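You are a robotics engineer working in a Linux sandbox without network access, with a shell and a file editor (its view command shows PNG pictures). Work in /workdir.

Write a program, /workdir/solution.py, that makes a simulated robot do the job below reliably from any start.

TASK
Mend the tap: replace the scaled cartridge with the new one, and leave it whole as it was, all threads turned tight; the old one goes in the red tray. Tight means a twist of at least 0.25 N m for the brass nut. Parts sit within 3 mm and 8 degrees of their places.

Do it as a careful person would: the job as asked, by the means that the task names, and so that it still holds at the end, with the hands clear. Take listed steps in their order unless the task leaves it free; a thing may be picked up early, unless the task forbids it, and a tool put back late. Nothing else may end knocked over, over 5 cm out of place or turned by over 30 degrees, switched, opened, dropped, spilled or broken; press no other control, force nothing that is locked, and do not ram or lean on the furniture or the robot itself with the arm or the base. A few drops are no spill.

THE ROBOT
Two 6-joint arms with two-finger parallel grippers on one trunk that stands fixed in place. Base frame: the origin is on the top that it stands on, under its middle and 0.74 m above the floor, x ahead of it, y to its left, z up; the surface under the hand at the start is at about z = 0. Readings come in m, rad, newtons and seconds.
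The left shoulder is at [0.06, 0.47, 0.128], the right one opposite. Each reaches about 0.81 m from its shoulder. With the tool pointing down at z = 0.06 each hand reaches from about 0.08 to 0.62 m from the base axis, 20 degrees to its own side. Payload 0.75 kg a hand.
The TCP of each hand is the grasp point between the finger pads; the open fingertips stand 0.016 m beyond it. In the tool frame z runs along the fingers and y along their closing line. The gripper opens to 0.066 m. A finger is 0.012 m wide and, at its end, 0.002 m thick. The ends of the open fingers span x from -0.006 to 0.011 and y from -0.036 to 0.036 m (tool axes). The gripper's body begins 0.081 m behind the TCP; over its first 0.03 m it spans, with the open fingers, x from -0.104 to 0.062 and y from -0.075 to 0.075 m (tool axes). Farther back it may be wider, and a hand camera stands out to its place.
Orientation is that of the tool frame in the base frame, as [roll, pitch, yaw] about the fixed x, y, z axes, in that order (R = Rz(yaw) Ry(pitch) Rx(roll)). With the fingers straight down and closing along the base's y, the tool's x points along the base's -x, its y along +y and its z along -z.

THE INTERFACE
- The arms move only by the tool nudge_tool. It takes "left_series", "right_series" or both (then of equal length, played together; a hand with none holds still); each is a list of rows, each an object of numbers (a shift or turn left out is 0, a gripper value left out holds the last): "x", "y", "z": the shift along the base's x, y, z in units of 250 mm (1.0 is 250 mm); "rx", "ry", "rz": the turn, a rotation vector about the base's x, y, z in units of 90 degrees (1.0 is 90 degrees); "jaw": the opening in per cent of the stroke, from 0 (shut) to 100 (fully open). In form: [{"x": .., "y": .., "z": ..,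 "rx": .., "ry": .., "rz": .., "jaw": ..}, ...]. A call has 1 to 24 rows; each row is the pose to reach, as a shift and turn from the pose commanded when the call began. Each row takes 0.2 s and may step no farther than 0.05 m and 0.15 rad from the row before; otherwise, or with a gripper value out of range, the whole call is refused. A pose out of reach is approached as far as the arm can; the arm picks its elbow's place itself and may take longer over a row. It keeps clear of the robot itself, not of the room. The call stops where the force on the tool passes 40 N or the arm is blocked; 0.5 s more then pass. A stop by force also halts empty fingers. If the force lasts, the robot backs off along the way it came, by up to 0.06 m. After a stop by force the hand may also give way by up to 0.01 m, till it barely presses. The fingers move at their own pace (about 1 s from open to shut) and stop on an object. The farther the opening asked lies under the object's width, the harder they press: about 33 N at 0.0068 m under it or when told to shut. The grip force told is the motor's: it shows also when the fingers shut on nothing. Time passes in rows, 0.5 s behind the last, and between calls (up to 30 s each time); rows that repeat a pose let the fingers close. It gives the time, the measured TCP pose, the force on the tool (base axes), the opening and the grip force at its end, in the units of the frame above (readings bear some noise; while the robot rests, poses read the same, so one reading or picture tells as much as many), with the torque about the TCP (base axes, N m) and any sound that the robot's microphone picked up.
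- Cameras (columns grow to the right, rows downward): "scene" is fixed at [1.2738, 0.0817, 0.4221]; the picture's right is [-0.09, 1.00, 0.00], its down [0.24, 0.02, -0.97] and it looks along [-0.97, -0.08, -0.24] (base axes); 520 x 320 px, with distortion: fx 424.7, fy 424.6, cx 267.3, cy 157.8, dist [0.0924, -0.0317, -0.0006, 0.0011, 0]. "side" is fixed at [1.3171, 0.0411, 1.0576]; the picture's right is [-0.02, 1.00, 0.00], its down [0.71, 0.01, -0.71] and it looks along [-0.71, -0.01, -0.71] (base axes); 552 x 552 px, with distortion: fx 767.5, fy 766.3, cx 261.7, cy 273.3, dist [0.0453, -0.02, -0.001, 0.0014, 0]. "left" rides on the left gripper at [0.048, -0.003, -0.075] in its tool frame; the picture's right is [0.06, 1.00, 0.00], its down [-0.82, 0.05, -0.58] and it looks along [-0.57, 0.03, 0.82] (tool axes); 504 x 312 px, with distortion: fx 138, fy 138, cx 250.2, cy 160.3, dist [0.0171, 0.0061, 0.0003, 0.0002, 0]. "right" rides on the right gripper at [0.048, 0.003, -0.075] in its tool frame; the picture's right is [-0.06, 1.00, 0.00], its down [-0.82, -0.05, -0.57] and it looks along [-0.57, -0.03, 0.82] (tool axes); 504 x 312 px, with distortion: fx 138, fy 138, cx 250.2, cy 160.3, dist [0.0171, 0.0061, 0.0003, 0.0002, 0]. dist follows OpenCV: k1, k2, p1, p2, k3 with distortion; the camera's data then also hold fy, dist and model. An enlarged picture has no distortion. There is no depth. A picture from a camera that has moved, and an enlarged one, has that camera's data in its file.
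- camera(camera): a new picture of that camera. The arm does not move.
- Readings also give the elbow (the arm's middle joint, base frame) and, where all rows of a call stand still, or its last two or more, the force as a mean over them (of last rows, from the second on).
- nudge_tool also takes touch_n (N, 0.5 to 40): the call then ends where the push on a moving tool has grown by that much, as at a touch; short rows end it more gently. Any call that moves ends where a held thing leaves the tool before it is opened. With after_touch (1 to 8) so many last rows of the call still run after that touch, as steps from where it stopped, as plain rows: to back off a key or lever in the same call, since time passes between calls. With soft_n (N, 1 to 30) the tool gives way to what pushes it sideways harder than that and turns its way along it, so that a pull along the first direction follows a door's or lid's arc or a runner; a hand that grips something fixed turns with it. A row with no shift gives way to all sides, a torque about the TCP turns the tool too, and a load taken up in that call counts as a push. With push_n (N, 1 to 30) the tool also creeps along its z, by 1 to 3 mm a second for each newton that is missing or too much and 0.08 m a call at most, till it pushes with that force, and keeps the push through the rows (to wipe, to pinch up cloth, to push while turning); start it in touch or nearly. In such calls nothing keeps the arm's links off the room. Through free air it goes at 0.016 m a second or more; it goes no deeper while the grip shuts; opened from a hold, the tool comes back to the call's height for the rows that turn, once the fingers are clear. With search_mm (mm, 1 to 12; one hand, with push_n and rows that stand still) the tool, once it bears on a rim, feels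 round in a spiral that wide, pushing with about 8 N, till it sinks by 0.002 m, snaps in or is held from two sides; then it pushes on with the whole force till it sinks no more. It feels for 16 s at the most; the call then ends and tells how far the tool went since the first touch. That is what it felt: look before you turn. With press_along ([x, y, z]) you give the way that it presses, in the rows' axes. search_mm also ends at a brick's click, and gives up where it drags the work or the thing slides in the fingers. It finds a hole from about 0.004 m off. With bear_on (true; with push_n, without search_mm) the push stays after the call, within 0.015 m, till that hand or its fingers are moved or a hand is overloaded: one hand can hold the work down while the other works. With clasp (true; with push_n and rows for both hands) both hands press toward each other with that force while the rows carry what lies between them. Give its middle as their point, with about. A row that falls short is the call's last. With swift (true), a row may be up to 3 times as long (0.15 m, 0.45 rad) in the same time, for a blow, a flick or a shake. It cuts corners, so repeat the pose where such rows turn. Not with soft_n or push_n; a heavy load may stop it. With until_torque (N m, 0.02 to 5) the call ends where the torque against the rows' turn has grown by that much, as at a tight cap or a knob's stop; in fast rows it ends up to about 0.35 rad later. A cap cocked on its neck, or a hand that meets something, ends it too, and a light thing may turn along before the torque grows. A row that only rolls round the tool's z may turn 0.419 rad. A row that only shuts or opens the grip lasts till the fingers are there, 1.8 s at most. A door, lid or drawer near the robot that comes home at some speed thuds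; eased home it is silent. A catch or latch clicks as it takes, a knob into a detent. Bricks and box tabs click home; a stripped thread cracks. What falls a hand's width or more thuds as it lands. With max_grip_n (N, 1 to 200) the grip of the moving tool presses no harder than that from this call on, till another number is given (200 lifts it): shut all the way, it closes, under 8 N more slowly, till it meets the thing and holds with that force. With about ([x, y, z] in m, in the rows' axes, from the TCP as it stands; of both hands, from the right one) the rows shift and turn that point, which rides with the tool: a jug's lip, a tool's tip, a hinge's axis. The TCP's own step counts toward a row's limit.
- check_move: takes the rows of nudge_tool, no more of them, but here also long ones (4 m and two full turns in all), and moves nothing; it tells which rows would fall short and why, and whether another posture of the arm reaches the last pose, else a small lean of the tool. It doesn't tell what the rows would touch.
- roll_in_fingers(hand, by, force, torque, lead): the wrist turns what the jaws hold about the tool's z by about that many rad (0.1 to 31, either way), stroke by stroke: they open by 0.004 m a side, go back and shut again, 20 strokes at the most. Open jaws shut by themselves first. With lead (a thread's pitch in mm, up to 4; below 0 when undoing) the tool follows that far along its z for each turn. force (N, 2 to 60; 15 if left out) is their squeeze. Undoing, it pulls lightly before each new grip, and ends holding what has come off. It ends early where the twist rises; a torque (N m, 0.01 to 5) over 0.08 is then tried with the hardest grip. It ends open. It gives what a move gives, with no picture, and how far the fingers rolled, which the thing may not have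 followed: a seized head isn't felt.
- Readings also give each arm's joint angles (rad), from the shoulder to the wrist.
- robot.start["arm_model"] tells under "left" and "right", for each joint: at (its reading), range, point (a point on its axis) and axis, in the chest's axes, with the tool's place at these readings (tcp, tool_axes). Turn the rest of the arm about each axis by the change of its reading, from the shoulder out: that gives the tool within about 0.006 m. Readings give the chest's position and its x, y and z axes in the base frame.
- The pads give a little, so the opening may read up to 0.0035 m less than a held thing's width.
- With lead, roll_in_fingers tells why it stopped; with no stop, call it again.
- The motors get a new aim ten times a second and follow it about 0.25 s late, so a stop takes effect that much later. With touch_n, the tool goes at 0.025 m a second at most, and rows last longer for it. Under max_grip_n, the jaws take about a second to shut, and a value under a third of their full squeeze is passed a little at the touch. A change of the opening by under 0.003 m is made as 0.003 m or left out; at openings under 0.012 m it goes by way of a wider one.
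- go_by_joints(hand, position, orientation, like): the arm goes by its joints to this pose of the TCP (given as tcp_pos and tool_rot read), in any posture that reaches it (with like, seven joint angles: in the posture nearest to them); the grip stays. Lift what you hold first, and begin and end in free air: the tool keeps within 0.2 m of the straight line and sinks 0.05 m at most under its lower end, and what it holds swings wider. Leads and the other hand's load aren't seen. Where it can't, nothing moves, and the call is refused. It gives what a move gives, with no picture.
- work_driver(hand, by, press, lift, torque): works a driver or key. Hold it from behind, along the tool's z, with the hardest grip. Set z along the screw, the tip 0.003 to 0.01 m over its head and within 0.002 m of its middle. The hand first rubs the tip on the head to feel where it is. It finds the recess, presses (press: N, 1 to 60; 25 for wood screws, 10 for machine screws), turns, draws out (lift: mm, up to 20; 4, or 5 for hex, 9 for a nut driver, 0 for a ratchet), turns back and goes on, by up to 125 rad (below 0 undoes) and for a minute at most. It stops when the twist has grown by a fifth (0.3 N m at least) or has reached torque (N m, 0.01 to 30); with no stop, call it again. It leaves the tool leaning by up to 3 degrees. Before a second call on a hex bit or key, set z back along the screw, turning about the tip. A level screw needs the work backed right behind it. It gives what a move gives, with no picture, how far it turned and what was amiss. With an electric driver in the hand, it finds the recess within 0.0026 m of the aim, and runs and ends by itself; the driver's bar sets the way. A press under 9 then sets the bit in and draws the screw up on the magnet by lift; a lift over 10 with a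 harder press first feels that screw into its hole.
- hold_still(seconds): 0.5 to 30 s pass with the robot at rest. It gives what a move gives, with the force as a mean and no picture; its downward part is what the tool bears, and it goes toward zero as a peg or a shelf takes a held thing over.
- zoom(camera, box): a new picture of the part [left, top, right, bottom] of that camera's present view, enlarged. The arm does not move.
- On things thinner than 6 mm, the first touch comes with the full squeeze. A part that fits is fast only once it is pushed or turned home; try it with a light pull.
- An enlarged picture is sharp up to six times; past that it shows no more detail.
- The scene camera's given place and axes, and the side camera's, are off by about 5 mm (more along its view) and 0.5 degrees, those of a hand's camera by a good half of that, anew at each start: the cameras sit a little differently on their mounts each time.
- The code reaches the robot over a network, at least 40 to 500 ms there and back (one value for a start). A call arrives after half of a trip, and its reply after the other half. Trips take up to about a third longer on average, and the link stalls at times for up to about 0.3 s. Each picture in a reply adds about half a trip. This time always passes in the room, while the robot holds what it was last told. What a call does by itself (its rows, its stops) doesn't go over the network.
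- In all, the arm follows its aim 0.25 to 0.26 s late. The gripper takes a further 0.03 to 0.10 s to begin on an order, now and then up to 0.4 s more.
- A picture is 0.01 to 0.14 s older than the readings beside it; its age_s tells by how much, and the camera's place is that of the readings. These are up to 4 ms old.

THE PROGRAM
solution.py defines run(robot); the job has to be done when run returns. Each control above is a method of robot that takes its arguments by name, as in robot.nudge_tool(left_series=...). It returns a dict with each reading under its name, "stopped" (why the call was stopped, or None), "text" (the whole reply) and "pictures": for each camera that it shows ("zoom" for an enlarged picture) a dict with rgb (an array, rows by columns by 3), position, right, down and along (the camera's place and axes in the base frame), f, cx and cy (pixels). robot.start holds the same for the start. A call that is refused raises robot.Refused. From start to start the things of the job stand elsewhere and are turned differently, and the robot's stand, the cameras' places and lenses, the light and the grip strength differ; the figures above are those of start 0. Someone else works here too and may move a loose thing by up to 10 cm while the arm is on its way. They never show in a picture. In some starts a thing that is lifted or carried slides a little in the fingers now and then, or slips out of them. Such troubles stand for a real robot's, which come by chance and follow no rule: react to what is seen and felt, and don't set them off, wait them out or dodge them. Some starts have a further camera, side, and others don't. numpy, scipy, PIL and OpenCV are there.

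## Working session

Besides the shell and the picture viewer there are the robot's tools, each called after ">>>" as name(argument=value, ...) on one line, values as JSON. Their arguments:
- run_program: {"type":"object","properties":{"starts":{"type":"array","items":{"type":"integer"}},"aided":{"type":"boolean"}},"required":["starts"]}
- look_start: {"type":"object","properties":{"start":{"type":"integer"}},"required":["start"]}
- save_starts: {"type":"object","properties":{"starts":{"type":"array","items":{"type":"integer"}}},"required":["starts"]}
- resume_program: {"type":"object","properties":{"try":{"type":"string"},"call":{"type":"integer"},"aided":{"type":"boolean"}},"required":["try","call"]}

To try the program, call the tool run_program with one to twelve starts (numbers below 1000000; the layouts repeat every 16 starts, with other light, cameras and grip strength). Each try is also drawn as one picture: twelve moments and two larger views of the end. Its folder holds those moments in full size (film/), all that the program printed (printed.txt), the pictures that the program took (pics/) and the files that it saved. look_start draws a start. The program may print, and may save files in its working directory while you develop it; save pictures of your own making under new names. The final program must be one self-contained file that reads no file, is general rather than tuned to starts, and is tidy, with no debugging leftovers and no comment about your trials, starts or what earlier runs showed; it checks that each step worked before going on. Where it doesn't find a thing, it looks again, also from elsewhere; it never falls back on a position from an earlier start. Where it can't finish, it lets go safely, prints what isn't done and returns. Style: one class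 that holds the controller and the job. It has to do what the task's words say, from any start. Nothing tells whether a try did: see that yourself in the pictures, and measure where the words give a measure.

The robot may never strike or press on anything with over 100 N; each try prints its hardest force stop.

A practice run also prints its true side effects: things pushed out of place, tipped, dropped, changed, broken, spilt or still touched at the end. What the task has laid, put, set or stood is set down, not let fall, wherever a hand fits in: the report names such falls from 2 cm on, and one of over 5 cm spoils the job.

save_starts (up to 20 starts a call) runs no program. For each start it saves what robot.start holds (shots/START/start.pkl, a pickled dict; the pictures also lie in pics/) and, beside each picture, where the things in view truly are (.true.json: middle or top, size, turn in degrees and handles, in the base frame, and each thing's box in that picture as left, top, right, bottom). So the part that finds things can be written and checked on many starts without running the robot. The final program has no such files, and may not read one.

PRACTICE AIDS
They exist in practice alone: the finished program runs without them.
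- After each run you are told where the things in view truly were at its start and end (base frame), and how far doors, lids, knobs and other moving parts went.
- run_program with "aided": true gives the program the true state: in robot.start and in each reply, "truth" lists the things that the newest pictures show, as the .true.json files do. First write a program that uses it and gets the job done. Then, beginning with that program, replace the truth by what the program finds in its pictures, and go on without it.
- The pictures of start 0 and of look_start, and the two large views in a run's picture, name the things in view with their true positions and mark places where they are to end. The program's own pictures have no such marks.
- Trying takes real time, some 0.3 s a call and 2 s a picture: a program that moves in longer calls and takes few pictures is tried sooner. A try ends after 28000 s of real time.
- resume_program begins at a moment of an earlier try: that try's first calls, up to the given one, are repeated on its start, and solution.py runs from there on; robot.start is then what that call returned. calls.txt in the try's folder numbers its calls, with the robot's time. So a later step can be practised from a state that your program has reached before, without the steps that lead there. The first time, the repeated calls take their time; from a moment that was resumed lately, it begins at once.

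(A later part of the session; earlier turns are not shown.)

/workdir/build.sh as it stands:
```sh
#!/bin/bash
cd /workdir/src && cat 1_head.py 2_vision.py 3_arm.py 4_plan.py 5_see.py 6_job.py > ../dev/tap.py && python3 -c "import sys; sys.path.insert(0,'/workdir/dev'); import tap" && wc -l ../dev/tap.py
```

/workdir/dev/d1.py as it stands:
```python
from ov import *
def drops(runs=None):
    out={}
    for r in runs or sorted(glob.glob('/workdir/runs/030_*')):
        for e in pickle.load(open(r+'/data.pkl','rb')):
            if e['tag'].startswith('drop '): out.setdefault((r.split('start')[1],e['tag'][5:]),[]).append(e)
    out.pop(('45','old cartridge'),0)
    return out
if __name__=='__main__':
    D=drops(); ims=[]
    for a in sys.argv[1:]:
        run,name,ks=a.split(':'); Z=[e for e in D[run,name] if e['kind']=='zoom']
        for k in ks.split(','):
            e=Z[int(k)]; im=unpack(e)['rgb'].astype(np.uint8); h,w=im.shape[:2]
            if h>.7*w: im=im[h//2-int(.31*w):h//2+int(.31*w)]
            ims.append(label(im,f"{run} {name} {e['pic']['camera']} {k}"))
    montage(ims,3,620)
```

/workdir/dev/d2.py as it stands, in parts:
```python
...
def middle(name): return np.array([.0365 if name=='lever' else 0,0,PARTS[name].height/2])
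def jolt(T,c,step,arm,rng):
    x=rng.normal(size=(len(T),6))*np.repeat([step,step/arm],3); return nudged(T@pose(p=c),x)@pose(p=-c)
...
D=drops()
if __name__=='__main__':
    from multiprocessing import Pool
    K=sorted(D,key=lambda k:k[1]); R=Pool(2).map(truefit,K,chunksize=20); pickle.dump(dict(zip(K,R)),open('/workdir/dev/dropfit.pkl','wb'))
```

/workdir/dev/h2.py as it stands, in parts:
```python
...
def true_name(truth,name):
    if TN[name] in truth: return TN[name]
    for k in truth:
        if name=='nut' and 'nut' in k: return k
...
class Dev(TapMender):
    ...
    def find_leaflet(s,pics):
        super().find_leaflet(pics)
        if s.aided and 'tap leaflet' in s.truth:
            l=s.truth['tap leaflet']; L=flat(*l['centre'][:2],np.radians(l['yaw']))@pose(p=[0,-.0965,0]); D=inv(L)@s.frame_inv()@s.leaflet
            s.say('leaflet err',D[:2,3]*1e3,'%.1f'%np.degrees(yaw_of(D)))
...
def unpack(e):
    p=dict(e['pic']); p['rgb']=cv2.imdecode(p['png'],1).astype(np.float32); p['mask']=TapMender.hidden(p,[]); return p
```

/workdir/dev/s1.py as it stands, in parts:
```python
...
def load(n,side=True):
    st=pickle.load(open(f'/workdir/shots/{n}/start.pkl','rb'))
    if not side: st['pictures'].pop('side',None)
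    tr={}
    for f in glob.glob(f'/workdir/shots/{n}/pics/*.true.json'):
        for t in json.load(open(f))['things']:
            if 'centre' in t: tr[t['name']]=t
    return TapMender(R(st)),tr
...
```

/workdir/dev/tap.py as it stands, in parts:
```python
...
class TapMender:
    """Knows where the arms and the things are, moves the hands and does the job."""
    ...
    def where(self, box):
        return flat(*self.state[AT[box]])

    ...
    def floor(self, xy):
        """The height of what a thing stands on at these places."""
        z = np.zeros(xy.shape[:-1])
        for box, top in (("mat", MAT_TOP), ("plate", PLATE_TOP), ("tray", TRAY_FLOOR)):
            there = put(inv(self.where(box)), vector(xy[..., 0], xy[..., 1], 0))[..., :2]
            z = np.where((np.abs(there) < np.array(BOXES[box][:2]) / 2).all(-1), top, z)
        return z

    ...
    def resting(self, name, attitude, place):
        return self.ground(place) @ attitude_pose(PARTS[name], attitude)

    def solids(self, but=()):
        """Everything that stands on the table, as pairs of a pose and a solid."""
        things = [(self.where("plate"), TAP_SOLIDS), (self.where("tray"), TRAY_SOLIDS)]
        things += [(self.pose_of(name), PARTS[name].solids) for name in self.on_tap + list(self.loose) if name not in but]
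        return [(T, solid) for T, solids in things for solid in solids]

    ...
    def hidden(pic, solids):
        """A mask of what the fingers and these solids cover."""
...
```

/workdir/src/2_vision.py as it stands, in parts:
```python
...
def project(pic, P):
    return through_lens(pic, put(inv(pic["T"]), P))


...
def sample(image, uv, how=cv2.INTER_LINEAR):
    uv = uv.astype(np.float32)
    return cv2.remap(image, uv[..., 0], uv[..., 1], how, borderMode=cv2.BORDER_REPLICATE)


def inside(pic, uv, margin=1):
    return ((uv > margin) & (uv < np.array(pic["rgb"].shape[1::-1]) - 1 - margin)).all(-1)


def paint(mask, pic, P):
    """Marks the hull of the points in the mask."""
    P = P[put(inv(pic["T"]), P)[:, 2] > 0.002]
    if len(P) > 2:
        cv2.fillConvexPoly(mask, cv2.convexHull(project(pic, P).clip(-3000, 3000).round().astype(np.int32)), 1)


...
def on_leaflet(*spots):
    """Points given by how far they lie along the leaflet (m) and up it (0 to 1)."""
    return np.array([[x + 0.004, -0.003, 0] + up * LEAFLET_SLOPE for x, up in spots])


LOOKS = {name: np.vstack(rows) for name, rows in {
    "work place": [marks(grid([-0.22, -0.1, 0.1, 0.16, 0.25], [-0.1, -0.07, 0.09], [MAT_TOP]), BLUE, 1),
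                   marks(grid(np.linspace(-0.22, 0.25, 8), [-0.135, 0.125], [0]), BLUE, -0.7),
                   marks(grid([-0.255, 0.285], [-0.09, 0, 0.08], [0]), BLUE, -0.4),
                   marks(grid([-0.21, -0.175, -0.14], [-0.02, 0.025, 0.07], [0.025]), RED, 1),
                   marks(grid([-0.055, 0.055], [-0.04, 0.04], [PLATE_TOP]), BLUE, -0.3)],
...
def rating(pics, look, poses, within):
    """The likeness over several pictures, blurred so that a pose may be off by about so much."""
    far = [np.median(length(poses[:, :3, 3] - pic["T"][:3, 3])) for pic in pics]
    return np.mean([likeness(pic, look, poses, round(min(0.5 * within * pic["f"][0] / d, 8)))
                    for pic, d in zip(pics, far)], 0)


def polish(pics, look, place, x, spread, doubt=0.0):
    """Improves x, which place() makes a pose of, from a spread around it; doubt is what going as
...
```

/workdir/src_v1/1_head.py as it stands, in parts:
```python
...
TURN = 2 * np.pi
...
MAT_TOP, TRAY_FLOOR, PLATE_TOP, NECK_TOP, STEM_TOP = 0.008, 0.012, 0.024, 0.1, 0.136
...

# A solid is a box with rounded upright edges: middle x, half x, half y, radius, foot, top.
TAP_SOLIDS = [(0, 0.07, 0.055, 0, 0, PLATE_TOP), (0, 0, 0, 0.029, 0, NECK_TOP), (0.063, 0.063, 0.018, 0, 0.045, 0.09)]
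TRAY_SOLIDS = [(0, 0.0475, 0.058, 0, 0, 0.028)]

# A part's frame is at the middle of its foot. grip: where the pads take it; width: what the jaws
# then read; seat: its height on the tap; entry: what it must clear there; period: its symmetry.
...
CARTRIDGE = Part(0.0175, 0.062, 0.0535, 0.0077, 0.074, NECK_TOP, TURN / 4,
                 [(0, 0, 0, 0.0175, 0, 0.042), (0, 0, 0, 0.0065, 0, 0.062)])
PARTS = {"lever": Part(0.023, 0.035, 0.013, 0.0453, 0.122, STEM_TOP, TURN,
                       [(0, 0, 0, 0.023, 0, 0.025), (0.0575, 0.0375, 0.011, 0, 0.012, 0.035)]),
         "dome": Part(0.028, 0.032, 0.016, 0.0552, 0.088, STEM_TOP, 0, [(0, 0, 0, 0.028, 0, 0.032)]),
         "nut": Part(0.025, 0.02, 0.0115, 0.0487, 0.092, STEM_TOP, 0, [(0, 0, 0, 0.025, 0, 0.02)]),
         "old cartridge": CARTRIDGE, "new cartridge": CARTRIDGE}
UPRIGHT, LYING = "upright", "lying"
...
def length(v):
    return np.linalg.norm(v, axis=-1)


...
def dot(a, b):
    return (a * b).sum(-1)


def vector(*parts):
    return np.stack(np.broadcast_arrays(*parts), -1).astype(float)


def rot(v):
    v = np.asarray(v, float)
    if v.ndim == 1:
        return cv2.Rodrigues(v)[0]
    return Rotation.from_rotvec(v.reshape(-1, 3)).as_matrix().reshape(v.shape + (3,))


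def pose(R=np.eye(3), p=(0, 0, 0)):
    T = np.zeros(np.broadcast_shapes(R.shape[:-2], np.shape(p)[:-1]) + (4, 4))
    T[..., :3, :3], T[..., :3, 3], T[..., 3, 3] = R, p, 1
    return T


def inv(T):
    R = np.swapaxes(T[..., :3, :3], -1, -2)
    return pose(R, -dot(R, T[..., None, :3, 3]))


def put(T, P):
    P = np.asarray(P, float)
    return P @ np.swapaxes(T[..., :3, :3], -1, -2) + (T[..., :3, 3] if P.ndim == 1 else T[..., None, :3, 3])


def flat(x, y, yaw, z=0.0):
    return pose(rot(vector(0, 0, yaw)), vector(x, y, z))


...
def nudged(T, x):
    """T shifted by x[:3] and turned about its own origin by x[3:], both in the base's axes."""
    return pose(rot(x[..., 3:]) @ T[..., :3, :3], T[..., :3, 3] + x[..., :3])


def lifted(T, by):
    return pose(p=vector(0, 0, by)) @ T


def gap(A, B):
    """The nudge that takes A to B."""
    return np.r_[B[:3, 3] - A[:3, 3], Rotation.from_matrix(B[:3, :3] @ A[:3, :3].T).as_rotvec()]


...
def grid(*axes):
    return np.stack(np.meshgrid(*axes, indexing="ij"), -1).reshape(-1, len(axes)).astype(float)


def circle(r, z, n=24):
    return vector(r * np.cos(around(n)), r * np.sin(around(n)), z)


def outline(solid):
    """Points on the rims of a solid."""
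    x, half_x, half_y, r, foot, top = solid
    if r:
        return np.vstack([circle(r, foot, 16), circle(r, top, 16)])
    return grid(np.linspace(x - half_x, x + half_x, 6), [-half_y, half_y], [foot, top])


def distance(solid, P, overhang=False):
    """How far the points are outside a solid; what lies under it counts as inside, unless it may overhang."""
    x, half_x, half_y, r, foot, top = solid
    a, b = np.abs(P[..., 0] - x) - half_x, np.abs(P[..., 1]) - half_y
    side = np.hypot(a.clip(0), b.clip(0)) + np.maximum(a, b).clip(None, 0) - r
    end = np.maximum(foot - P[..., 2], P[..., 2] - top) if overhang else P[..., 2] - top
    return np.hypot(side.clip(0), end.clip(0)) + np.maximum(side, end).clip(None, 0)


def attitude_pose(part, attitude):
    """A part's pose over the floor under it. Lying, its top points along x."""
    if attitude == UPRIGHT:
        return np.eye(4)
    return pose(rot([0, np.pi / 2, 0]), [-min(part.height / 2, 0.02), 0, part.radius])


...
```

View /workdir/v/a.png

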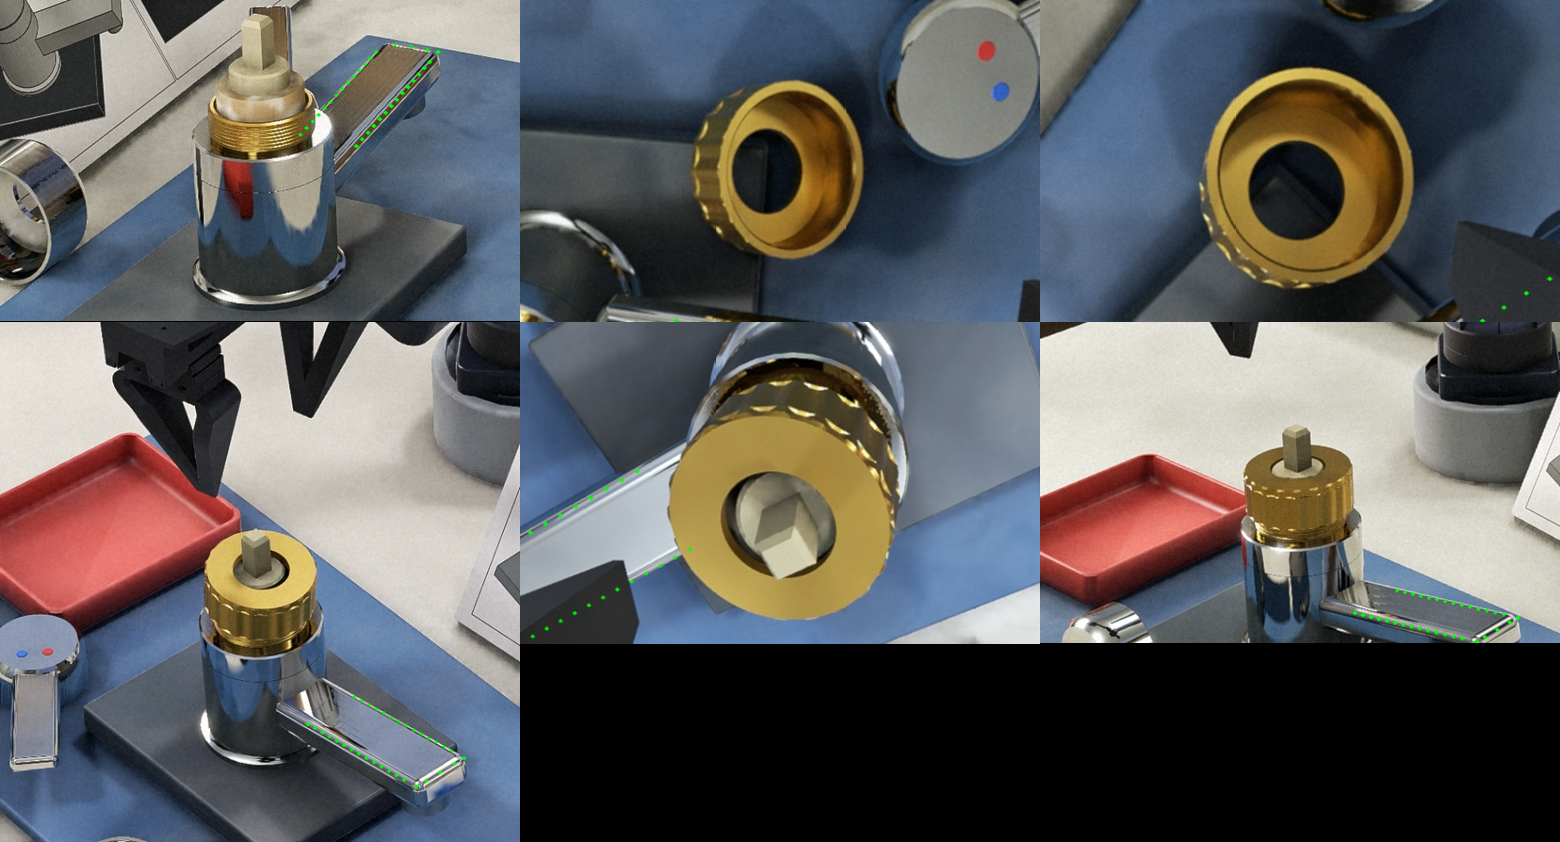

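```bash
cd /workdir && python3 - <<'EOF'
p='src/1_head.py'; s=open(p).read()
s=s.replace('''TAP_SOLIDS = [(0, 0.07, 0.055, 0, 0, PLATE_TOP), (0, 0, 0, 0.029, 0, NECK_TOP), (0.063, 0.063, 0.018, 0, 0.045, 0.09)]''',
'''TAP_SOLIDS = [(0, 0.07, 0.055, 0, 0, PLATE_TOP), (0, 0, 0, 0.029, 0, 0.088), (0, 0, 0, 0.0215, 0, NECK_TOP),
              (0.048, 0.028, 0.016, 0, 0.043, 0.069), (0.1, 0.026, 0.016, 0, 0.05, 0.078)]''')
s=s.replace("[(0, 0, 0, 0.023, 0, 0.025), (0.0575, 0.0375, 0.011, 0, 0.012, 0.035)]","[(0, 0, 0, 0.023, 0, 0.025), (0.04, 0.02, 0.01, 0, 0.018, 0.03), (0.078, 0.017, 0.01, 0, 0.024, 0.035)]")
open(p,'w').write(s)
EOF
./build.sh; cd dev; cat > d5.py <<'EOF'
from d2 import *
F=pickle.load(open('dropfit.pkl','rb'))
RESTS={'lever':[(0,0,0),(0,np.pi-.12,0),(np.pi/2,0,0),(-np.pi/2,0,0)],'dome':[(0,0,0),(0,np.pi/2,0),(0,np.pi,0)],'nut':[(0,0,0),(0,np.pi/2,0),(0,np.pi,0)],'new cartridge':[(0,0,0),(0,np.pi/2,0)],'old cartridge':[(0,0,0),(0,np.pi/2,0)]}
def body(e):
    b=TapMender.__new__(TapMender); b.state=e['state']; b.on_tap=[n for n in e['on_tap']]; b.loose={}; b.held=None
    l=e['truth']['tap leaflet']; b.leaflet=flat(*l['centre'][:2],np.radians(l['yaw']))@pose(p=[0,-.0965,0]); return b
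def seeds(b,name,point,radius,n,rng):
    c=middle(name); pts=np.vstack([outline(s)[::3] for s in PARTS[name].solids])
    R=Rot.random(n,random_state=rng).as_matrix(); k=n//3; R[:k]=rot(vector(0,0,rng.uniform(0,TURN,k)))@rot(np.array(RESTS[name]))[rng.integers(len(RESTS[name]),size=k)]
    xy=point[:2]+rng.uniform(-radius,radius,(n,2)); T=pose(R,vector(*xy.T,0))@pose(p=-c); P=put(T,pts)
    z=(b.floor(P[...,:2])-P[...,2]).max(1)
    if point[2]>.06: z=rng.uniform(.05,.16,n)
    T=lifted(T,z); Q=put(T,pts); room=np.min([distance(s,put(inv(S),Q),True).min(1) for S,s in b.solids()],0)
    return T[(room>-.005)&((room<.005)|(point[2]<=.06))]
def climb(pics,look,T,c,arm,rng,keep=P0 if 0 else 1500):
    step=.003; T=T[np.argsort(-rating(pics,look,T,.004))[:keep]]
    while step>.0006:
        n=12000//len(T)//2+2; C=jolt(np.repeat(T,n,0),c,step*.7,arm,rng); C[::n]=T; s=rating(pics,look,C,step).reshape(-1,n); T=C.reshape(-1,n,4,4)[np.arange(len(T)),s.argmax(1)]
        T=T[np.argsort(-s.max(1))[:len(T)*2//5+1]]; step*=.78
    return T
def test(a):
    key,views,seed=a; run,name=key; Z=[e for e in D[key] if e['kind']=='zoom']; T0=F[key][0]; c=middle(name); look=LOOKS[name]; rng=np.random.default_rng(seed); b=body(Z[-1]); t=time.time()
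    hand=[e for e in Z if e['pic']['camera']=='right']; pics=[unpack(e) for e in hand[-2:]+[e for e in Z if e['pic']['camera'] in views]]
    point=put(T0,c)+rng.uniform(-1,1,3)*[.015,.015,0]; r=.022
    for p in pics:
        far=length(point-p['T'][:3,3]); p['mask']=b.hidden(p,[(S,s) for S,s in b.solids() if s[5]>.03 and point[2]<.06 and length(put(S,[s[0],0,s[5]])-p['T'][:3,3])<far-.02])
    pics=[p for p in pics if p['mask'][tuple(project(p,point).astype(int)[::-1].clip(0,300))]==0]
    S=seeds(b,name,point,r,(120000 if point[2]>.06 else 40000),rng); T=climb(pics,look,S,c,.035 if name=='lever' else .025,rng)[0]
    pl=lambda x:nudged(T@pose(p=c),x)@pose(p=-c); per=[polish([p],look,pl,np.zeros(6),np.array([.001]*3+[.02]*3),.004)[0] for p in pics]
    ang=np.degrees(length(gap(T,T0)[3:]) if name=='lever' else np.arccos(min(1,T[:3,2]@T0[:3,2]))); d=length(put(T,c)-put(T0,c))*1e3
    return f"{run} {name[:5]} {'ok' if d<3 and ang<6 else 'BAD'} {np.mean(per):.2f} d{d:.0f} a{ang:.0f} n{len(S)//1000} v{len(pics)} {time.time()-t:.0f}s"
if __name__=='__main__':
    from multiprocessing import Pool
    K=[k for k in sorted(D,key=lambda k:k[1]) if k!=('42','new cartridge')]
    R=Pool(2).map(test,[(k,sys.argv[1].split(','),int(sys.argv[2])) for k in K],1); print(' | '.join(R))
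EOF
export OMP_NUM_THREADS=1 OPENBLAS_NUM_THREADS=1; time python3 d5.py scene 0
```

```text
1518 ../dev/tap.py
32 dome ok 0.80 d0 a0 n40 v3 8s | 35 dome ok 0.77 d0 a0 n40 v3 8s | 37 dome ok 0.83 d0 a0 n40 v3 8s | 38 dome ok 0.84 d1 a0 n40 v3 8s | 42 dome ok 0.73 d0 a0 n40 v3 7s | 45 dome ok 0.86 d2 a1 n40 v2 5s | 32 lever ok 0.72 d1 a2 n25 v3 10s | 34 lever ok 0.78 d0 a1 n23 v3 9s | 35 lever ok 0.72 d2 a0 n40 v2 6s | 36 lever ok 0.77 d0 a1 n22 v3 9s | 37 lever ok 0.76 d1 a3 n39 v3 9s | 38 lever ok 0.69 d1 a1 n38 v3 8s | 42 lever ok 0.79 d1 a1 n40 v3 7s | 45 lever ok 0.78 d0 a1 n26 v3 9s | 32 new c ok 0.74 d1 a1 n40 v3 10s | 32 nut ok 0.91 d0 a1 n40 v2 5s | 35 nut ok 0.90 d1 a1 n38 v2 5s | 37 nut ok 0.83 d1 a0 n29 v3 7s | 38 nut ok 0.82 d0 a1 n29 v3 7s | 42 nut ok 0.88 d1 a1 n40 v2 5s | 45 nut ok 0.89 d0 a1 n40 v2 5s | 32 old c BAD 0.29 d26 a150 n0 v3 5s | 35 old c BAD 0.24 d15 a56 n0 v3 5s | 42 old c BAD 0.23 d16 a47 n0 v3 5s
real	1m25.678s
user	2m35.753s
sys	0m4.486s
```

```bash
cd /workdir && python3 - <<'EOF'
p='src/1_head.py'; s=open(p).read()
a=s.index('# A solid is a box'); b=s.index('# A part\'s frame')
s=s[:a]+'''# A solid is a box with rounded upright edges: middle x and y, half x and y, radius, foot, top.
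TAP_SOLIDS = [(0, 0, 0.07, 0.055, 0, 0, PLATE_TOP), (0, 0, 0, 0, 0.029, 0, 0.088), (0, 0, 0, 0, 0.0215, 0, NECK_TOP),
              (0.048, 0, 0.028, 0.016, 0, 0.043, 0.069), (0.1, 0, 0.026, 0.016, 0, 0.05, 0.078)]
TRAY_SOLIDS = [(side * x, side * y, 0.0475 - x, 0.058 - y, 0, 0, 0.028) for x, y in ((0.045, 0), (0, 0.0555)) for side in (-1, 1)]

'''+s[b:]
s=s.replace("[(0, 0, 0, 0.0175, 0, 0.042), (0, 0, 0, 0.0065, 0, 0.062)]","[(0, 0, 0, 0, 0.0175, 0, 0.035), (0, 0, 0, 0, 0.012, 0.035, 0.042), (0, 0, 0.0045, 0.0045, 0, 0.042, 0.062)]")
s=s.replace("[(0, 0, 0, 0.023, 0, 0.025), (0.04, 0.02, 0.01, 0, 0.018, 0.03), (0.078, 0.017, 0.01, 0, 0.024, 0.035)]","[(0, 0, 0, 0, 0.023, 0, 0.025), (0.04, 0, 0.02, 0.01, 0, 0.018, 0.03), (0.078, 0, 0.017, 0.01, 0, 0.024, 0.035)]")
s=s.replace("[(0, 0, 0, 0.028, 0, 0.032)]","[(0, 0, 0, 0, 0.028, 0, 0.032)]").replace("[(0, 0, 0, 0.025, 0, 0.02)]","[(0, 0, 0, 0, 0.025, 0, 0.02)]")
a=s.index('def outline('); b=s.index('def attitude_pose')
s=s[:a]+'''def outline(solid):
    """Points on the rims of a solid."""
    x, y, half_x, half_y, r, foot, top = solid
    if r:
        return np.vstack([circle(r, foot, 12), circle(r, top, 12), vector(0, 0, [foot, top])])
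    return grid(np.linspace(x - half_x, x + half_x, 3), [y - half_y, y + half_y], [foot, top])


def distance(solid, P, overhang=False):
    """How far the points are outside a solid; what lies under it counts as inside, unless it may overhang."""
    x, y, half_x, half_y, r, foot, top = solid
    a, b = np.abs(P[..., 0] - x) - half_x, np.abs(P[..., 1] - y) - half_y
    side = np.hypot(a.clip(0), b.clip(0)) + np.maximum(a, b).clip(None, 0) - r
    end = np.maximum(foot - P[..., 2], P[..., 2] - top) if overhang else P[..., 2] - top
    return np.hypot(side.clip(0), end.clip(0)) + np.maximum(side, end).clip(None, 0)


'''+s[b:]
open(p,'w').write(s)
EOF
./build.sh; cd dev; sed -i 's/s\[5\]>.03/s[6]>.03/; s/put(S,\[s\[0\],0,s\[5\]\])/put(S,[s[0],s[1],s[6]])/' d5.py; cat > d6.py <<'EOF'
from d5 import *
def oddness(b,pic,P,extra):
    """edge energy in all directions around points"""
    logs=cv2.GaussianBlur(np.log(pic['rgb']+20),(0,0),.7); dy,dx=np.gradient(logs,axis=(0,1)); xx,yy,xy=dot(dx,dx),dot(dy,dy),dot(dx,dy)
    mask=b.hidden(pic,[(T,s) for T,s in b.solids()+extra if s[6]>.0245 or s[4]])
    paint(mask,pic,put(b.leaflet,on_leaflet(*grid([-.215,.21],[0,1]))))
    mask=cv2.dilate(mask,np.ones((5,5)))
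    M=(np.stack([xx+yy,xx-yy,2*xy],-1)*((mask==0)/(xx+yy+K**2))[...,None]).astype(np.float32)
    disc=grid(*[np.arange(-.027,.028,.003)]*2,[0]); disc=disc[length(disc)<.028]
    uv=project(pic,(P[:,None]+disc).reshape(-1,3)).reshape(len(P),-1,2); ok=inside(pic,uv)&(put(inv(pic['T']),P)[:,2:]>.02)
    v=(sample(cv2.GaussianBlur(M,(0,0),1),uv)*ok[...,None]).mean(1); free=(ok&(sample(mask,uv,cv2.INTER_NEAREST)==0)).mean(1)
    return v[:,0]-length(v[:,1:]),free
K=float(sys.argv[1]); out=[]; ims=[]
for key in sorted(D,key=lambda k:k[1]):
    run,name=key; W=[e for e in D[key] if e['kind']=='wide' and e['pic']['camera']=='right']; b=body(W[-1]); c=put(F[key][0],middle(name))
    if c[2]>.06: continue
    extra=[(T,s) for k,(T,_) in F.items() if k[0]==run and k!=key and list(TN).index(k[1])<list(TN).index(name) for s in PARTS[k[1]].solids]
    extra+=[(b.resting(n,*v),s) for n,v in W[0]['loose'].items() for s in PARTS[n].solids]
    P=put(b.where('plate'),grid(np.arange(-.35,.45,.008),np.arange(-.19,.25,.008),[.022])); r=''; A=[]
    for e in W: A.append(oddness(b,unpack(e),P,extra))
    A=np.array(A); allv=A[:,0].sum(0)/(A[:,1].sum(0)+.5)
    for v in list(A[:2,0])+[allv]:
        v=v.copy(); pk=[]
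        for i in range(8): k=v.argmax(); pk.append((length((P[k]-c)[:2]),v[k],P[k])); v[length(P-P[k])<.05]=-1
        hit=[i for i,p in enumerate(pk) if p[0]<(.045 if name=='lever' else .022)]; oth=[p for i,p in enumerate(pk) if p[0]>.07][0]
        r+=(f' #{hit[0]} {pk[hit[0]][0]*1e3:2.0f}mm {pk[hit[0]][1]:.2f}' if hit else ' miss        ')+f'/{oth[1]:.2f}'
    print(run,name[:5].ljust(5),r,(put(inv(b.where('plate')),oth[2])[:2]*1e3).round())
EOF
export OMP_NUM_THREADS=1 OPENBLAS_NUM_THREADS=1; time python3 d6.py 0.15
```

```text
1518 ../dev/tap.py
32 dome   miss        /0.40 #0  7mm 0.57/0.41 #0  7mm 0.47/0.25 [418. 234.]
35 dome   #0  4mm 0.36/0.30 #0  4mm 0.29/0.21 #1 14mm 0.29/0.31 [ 258. -182.]
37 dome   #0  3mm 0.48/0.26 #0 10mm 0.49/0.21 #0  3mm 0.45/0.15 [ 66. -38.]
38 dome   #0 12mm 0.39/0.15 #0  3mm 0.59/0.22 #0 12mm 0.46/0.13 [ 234. -102.]
42 dome   miss        /0.60 #0  6mm 0.60/0.38 #0  6mm 0.45/0.37 [ 418. -190.]
45 dome   #0  3mm 0.56/0.43 #0  8mm 0.60/0.20 #0  3mm 0.48/0.28 [-246. -190.]
35 lever  #0 39mm 0.42/0.37 #0 43mm 0.31/0.27 #0 39mm 0.28/0.24 [66. 42.]
37 lever  #0 31mm 0.28/0.11 #0 22mm 0.30/0.28 #0 37mm 0.30/0.16 [ 226. -102.]
38 lever  #0 36mm 0.43/0.30 #0 38mm 0.43/0.36 #0 28mm 0.36/0.17 [ 218. -190.]
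42 lever  #0 32mm 0.38/0.30 #0 43mm 0.46/0.25 #0 36mm 0.35/0.34 [ 274. -174.]
32 new c  #0  8mm 0.24/0.06 #0  8mm 0.31/0.07 #0  8mm 0.27/0.22 [ 402. -190.]
42 new c  miss        /0.40 miss        /0.13 #2  4mm 0.12/0.20 [ 410. -190.]
32 nut    #0 13mm 0.47/0.23 #0  3mm 0.54/0.25 #0  3mm 0.41/0.23 [ 370. -190.]
35 nut    #0 11mm 0.55/0.12 #0  8mm 0.57/0.13 #0  0mm 0.47/0.23 [ 290. -190.]
42 nut    #0  4mm 0.49/0.11 #0  4mm 0.52/0.14 #0  4mm 0.40/0.30 [-326. -190.]
45 nut    #0 14mm 0.52/0.22 #0 11mm 0.54/0.27 #0  3mm 0.47/0.16 [ 394. -190.]
32 old c  #0  6mm 0.29/0.14 #0  6mm 0.30/0.17 #0  2mm 0.28/0.19 [ 362. -190.]
35 old c  #0  7mm 0.30/0.13 #0  7mm 0.31/0.18 #0  8mm 0.27/0.18 [ 394. -190.]
42 old c  #0  5mm 0.34/0.13 #0  5mm 0.34/0.18 #0  5mm 0.29/0.25 [ 354. -190.]
real	0m21.071s
user	0m18.499s
sys	0m2.394s
```

```bash
cd /workdir/dev; cat > d7.py <<'EOF'
from d5 import *
def false(a):
    key,name=a; Z=[e for e in D[key] if e['kind']=='zoom']; T0=F[key][0]; c=middle(name); look=LOOKS[name]; rng=np.random.default_rng(0); b=body(Z[-1])
    sol=b.solids(); b.on_tap=[n for n in b.on_tap if n!=name]; known=b.solids()+[(T0,s) for s in PARTS[key[1]].solids]*KNOWN; b.solids=lambda but=():known
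    hand=[e for e in Z if e['pic']['camera']=='right']; pics=[unpack(e) for e in hand[-2:]+[e for e in Z if e['pic']['camera']=='scene']]
    point=put(T0,middle(key[1])); S=seeds(b,name,point,.03,(100000 if point[2]>.06 else 30000),rng); T=climb(pics,look,S,c,.03,rng)[0]
    pl=lambda x:nudged(T@pose(p=c),x)@pose(p=-c); per=[polish([p],look,pl,np.zeros(6),np.array([.001]*3+[.02]*3),.004)[0] for p in pics]
    return f"{name[:5]}@{key[0]}{key[1][:3]} {np.mean(per):.2f}({min(per):.2f})"
KNOWN=0
if __name__=='__main__':
    from multiprocessing import Pool
    J=[(('37','nut'),'dome'),(('38','nut'),'dome'),(('37','nut'),'lever'),(('38','nut'),'new cartridge'),(('32','lever'),'new cartridge'),(('35','nut'),'dome'),(('38','lever'),'dome'),(('37','lever'),'dome'),(('35','dome'),'lever'),(('45','dome'),'lever'),(('42','dome'),'nut'),(('32','old cartridge'),'new cartridge'),(('32','new cartridge'),'old cartridge'),(('35','old cartridge'),'dome'),(('35','old cartridge'),'lever'),(('35','old cartridge'),'old cartridge'),(('42','old cartridge'),'old cartridge'),(('42','nut'),'old cartridge')]
    print(' | '.join(Pool(2).map(false,J,1)))
EOF
cat > d8.py <<'EOF'
from d2 import *
def one(r):
    out=r[-7:]
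    for e in pickle.load(open(r+'/data.pkl','rb')):
        if e['kind']=='zoom' and e['tag'].startswith('seat') and e['pic']['camera']=='scene':
            name=e['tag'][5:]; t=e['truth'][true_name(e['truth'],name)]; p=unpack(e); c=pose(p=middle(name)); S=flat(*e['state'][AT['plate']],PARTS[name].seat)
            s,x=max((polish([p],LOOKS[name],lambda x:nudged(S@c,x)@inv(c),np.array([0,0,z,0,0,0]),np.array([.0012,.0012,.002,.01,.01,.03]),.002) for z in(0,.004,.008)),key=lambda a:a[0])
            out+=f" {name[:3]} {x[2]*1e3-(t['centre'][2]-PARTS[name].height/2-PARTS[name].seat)*1e3:+.1f}({s*100:.0f})"
    return out
if __name__=='__main__':
    from multiprocessing import Pool
    print('\n'.join(Pool(2).map(one,sorted(glob.glob('../runs/029_*')),1)))
EOF
export OMP_NUM_THREADS=1 OPENBLAS_NUM_THREADS=1; python3 d7.py; python3 d8.py
```

```text
dome@37nut 0.47(0.37) | dome@38nut 0.47(0.44) | lever@37nut 0.38(0.27) | new c@38nut 0.28(0.10) | new c@32lev 0.31(0.22) | dome@35nut 0.40(0.34) | dome@38lev 0.41(0.26) | dome@37lev 0.39(0.32) | lever@35dom 0.41(0.24) | lever@45dom 0.43(0.30) | nut@42dom 0.36(0.34) | new c@32old 0.63(0.51) | old c@32new 0.59(0.45) | dome@35old 0.33(0.22) | lever@35old 0.31(0.15) | old c@35old 0.66(0.61) | old c@42old 0.66(0.63) | old c@42nut 0.36(0.29)
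start10 lev -0.8(76) dom +0.5(54) nut -1.1(72) old -1.5(56) new -1.2(42) nut -0.3(75) nut -0.7(66) dom -0.1(65) lev -1.9(61) lev -1.4(77)
start11 lev -1.8(71) dom +0.3(67) nut +0.6(74) old -0.6(61) new -2.0(47) new -3.1(46) new -2.2(47) new -2.1(46) new -1.5(44) new +0.3(52) new +0.0(50) nut -0.3(75) nut +0.3(70) dom -0.6(69)
start12 lev -0.5(78)
start13 lev -1.1(74) dom +0.1(65) nut +0.1(70) old -0.2(55) new +0.2(60) new -0.4(60) new -0.4(47) nut -0.0(74) nut -0.3(74) dom +0.1(60) lev -0.9(73) lev -1.1(77)
start17 lev -0.3(69) dom +1.5(62) nut +0.3(70) old +0.4(53) new +0.2(42) nut +1.2(74) nut +0.1(65) dom +0.7(56) lev -0.2(63) lev -0.4(78)
start23 lev -1.0(80) dom +0.9(71) nut +0.3(70) old +0.9(63) new +0.3(47) nut +1.0(75) nut +0.5(68) dom +1.1(58) lev -0.5(76) lev -0.6(79)
_start4 lev -1.3(77) dom -0.4(71) nut -0.6(72) old -1.0(62) new -0.8(50) nut -0.2(72) nut -0.4(69) dom +0.3(53) lev -1.2(76) lev -1.7(78)
_start8 lev -0.4(75) dom +0.7(57) nut -0.2(69) old +0.3(53)
```

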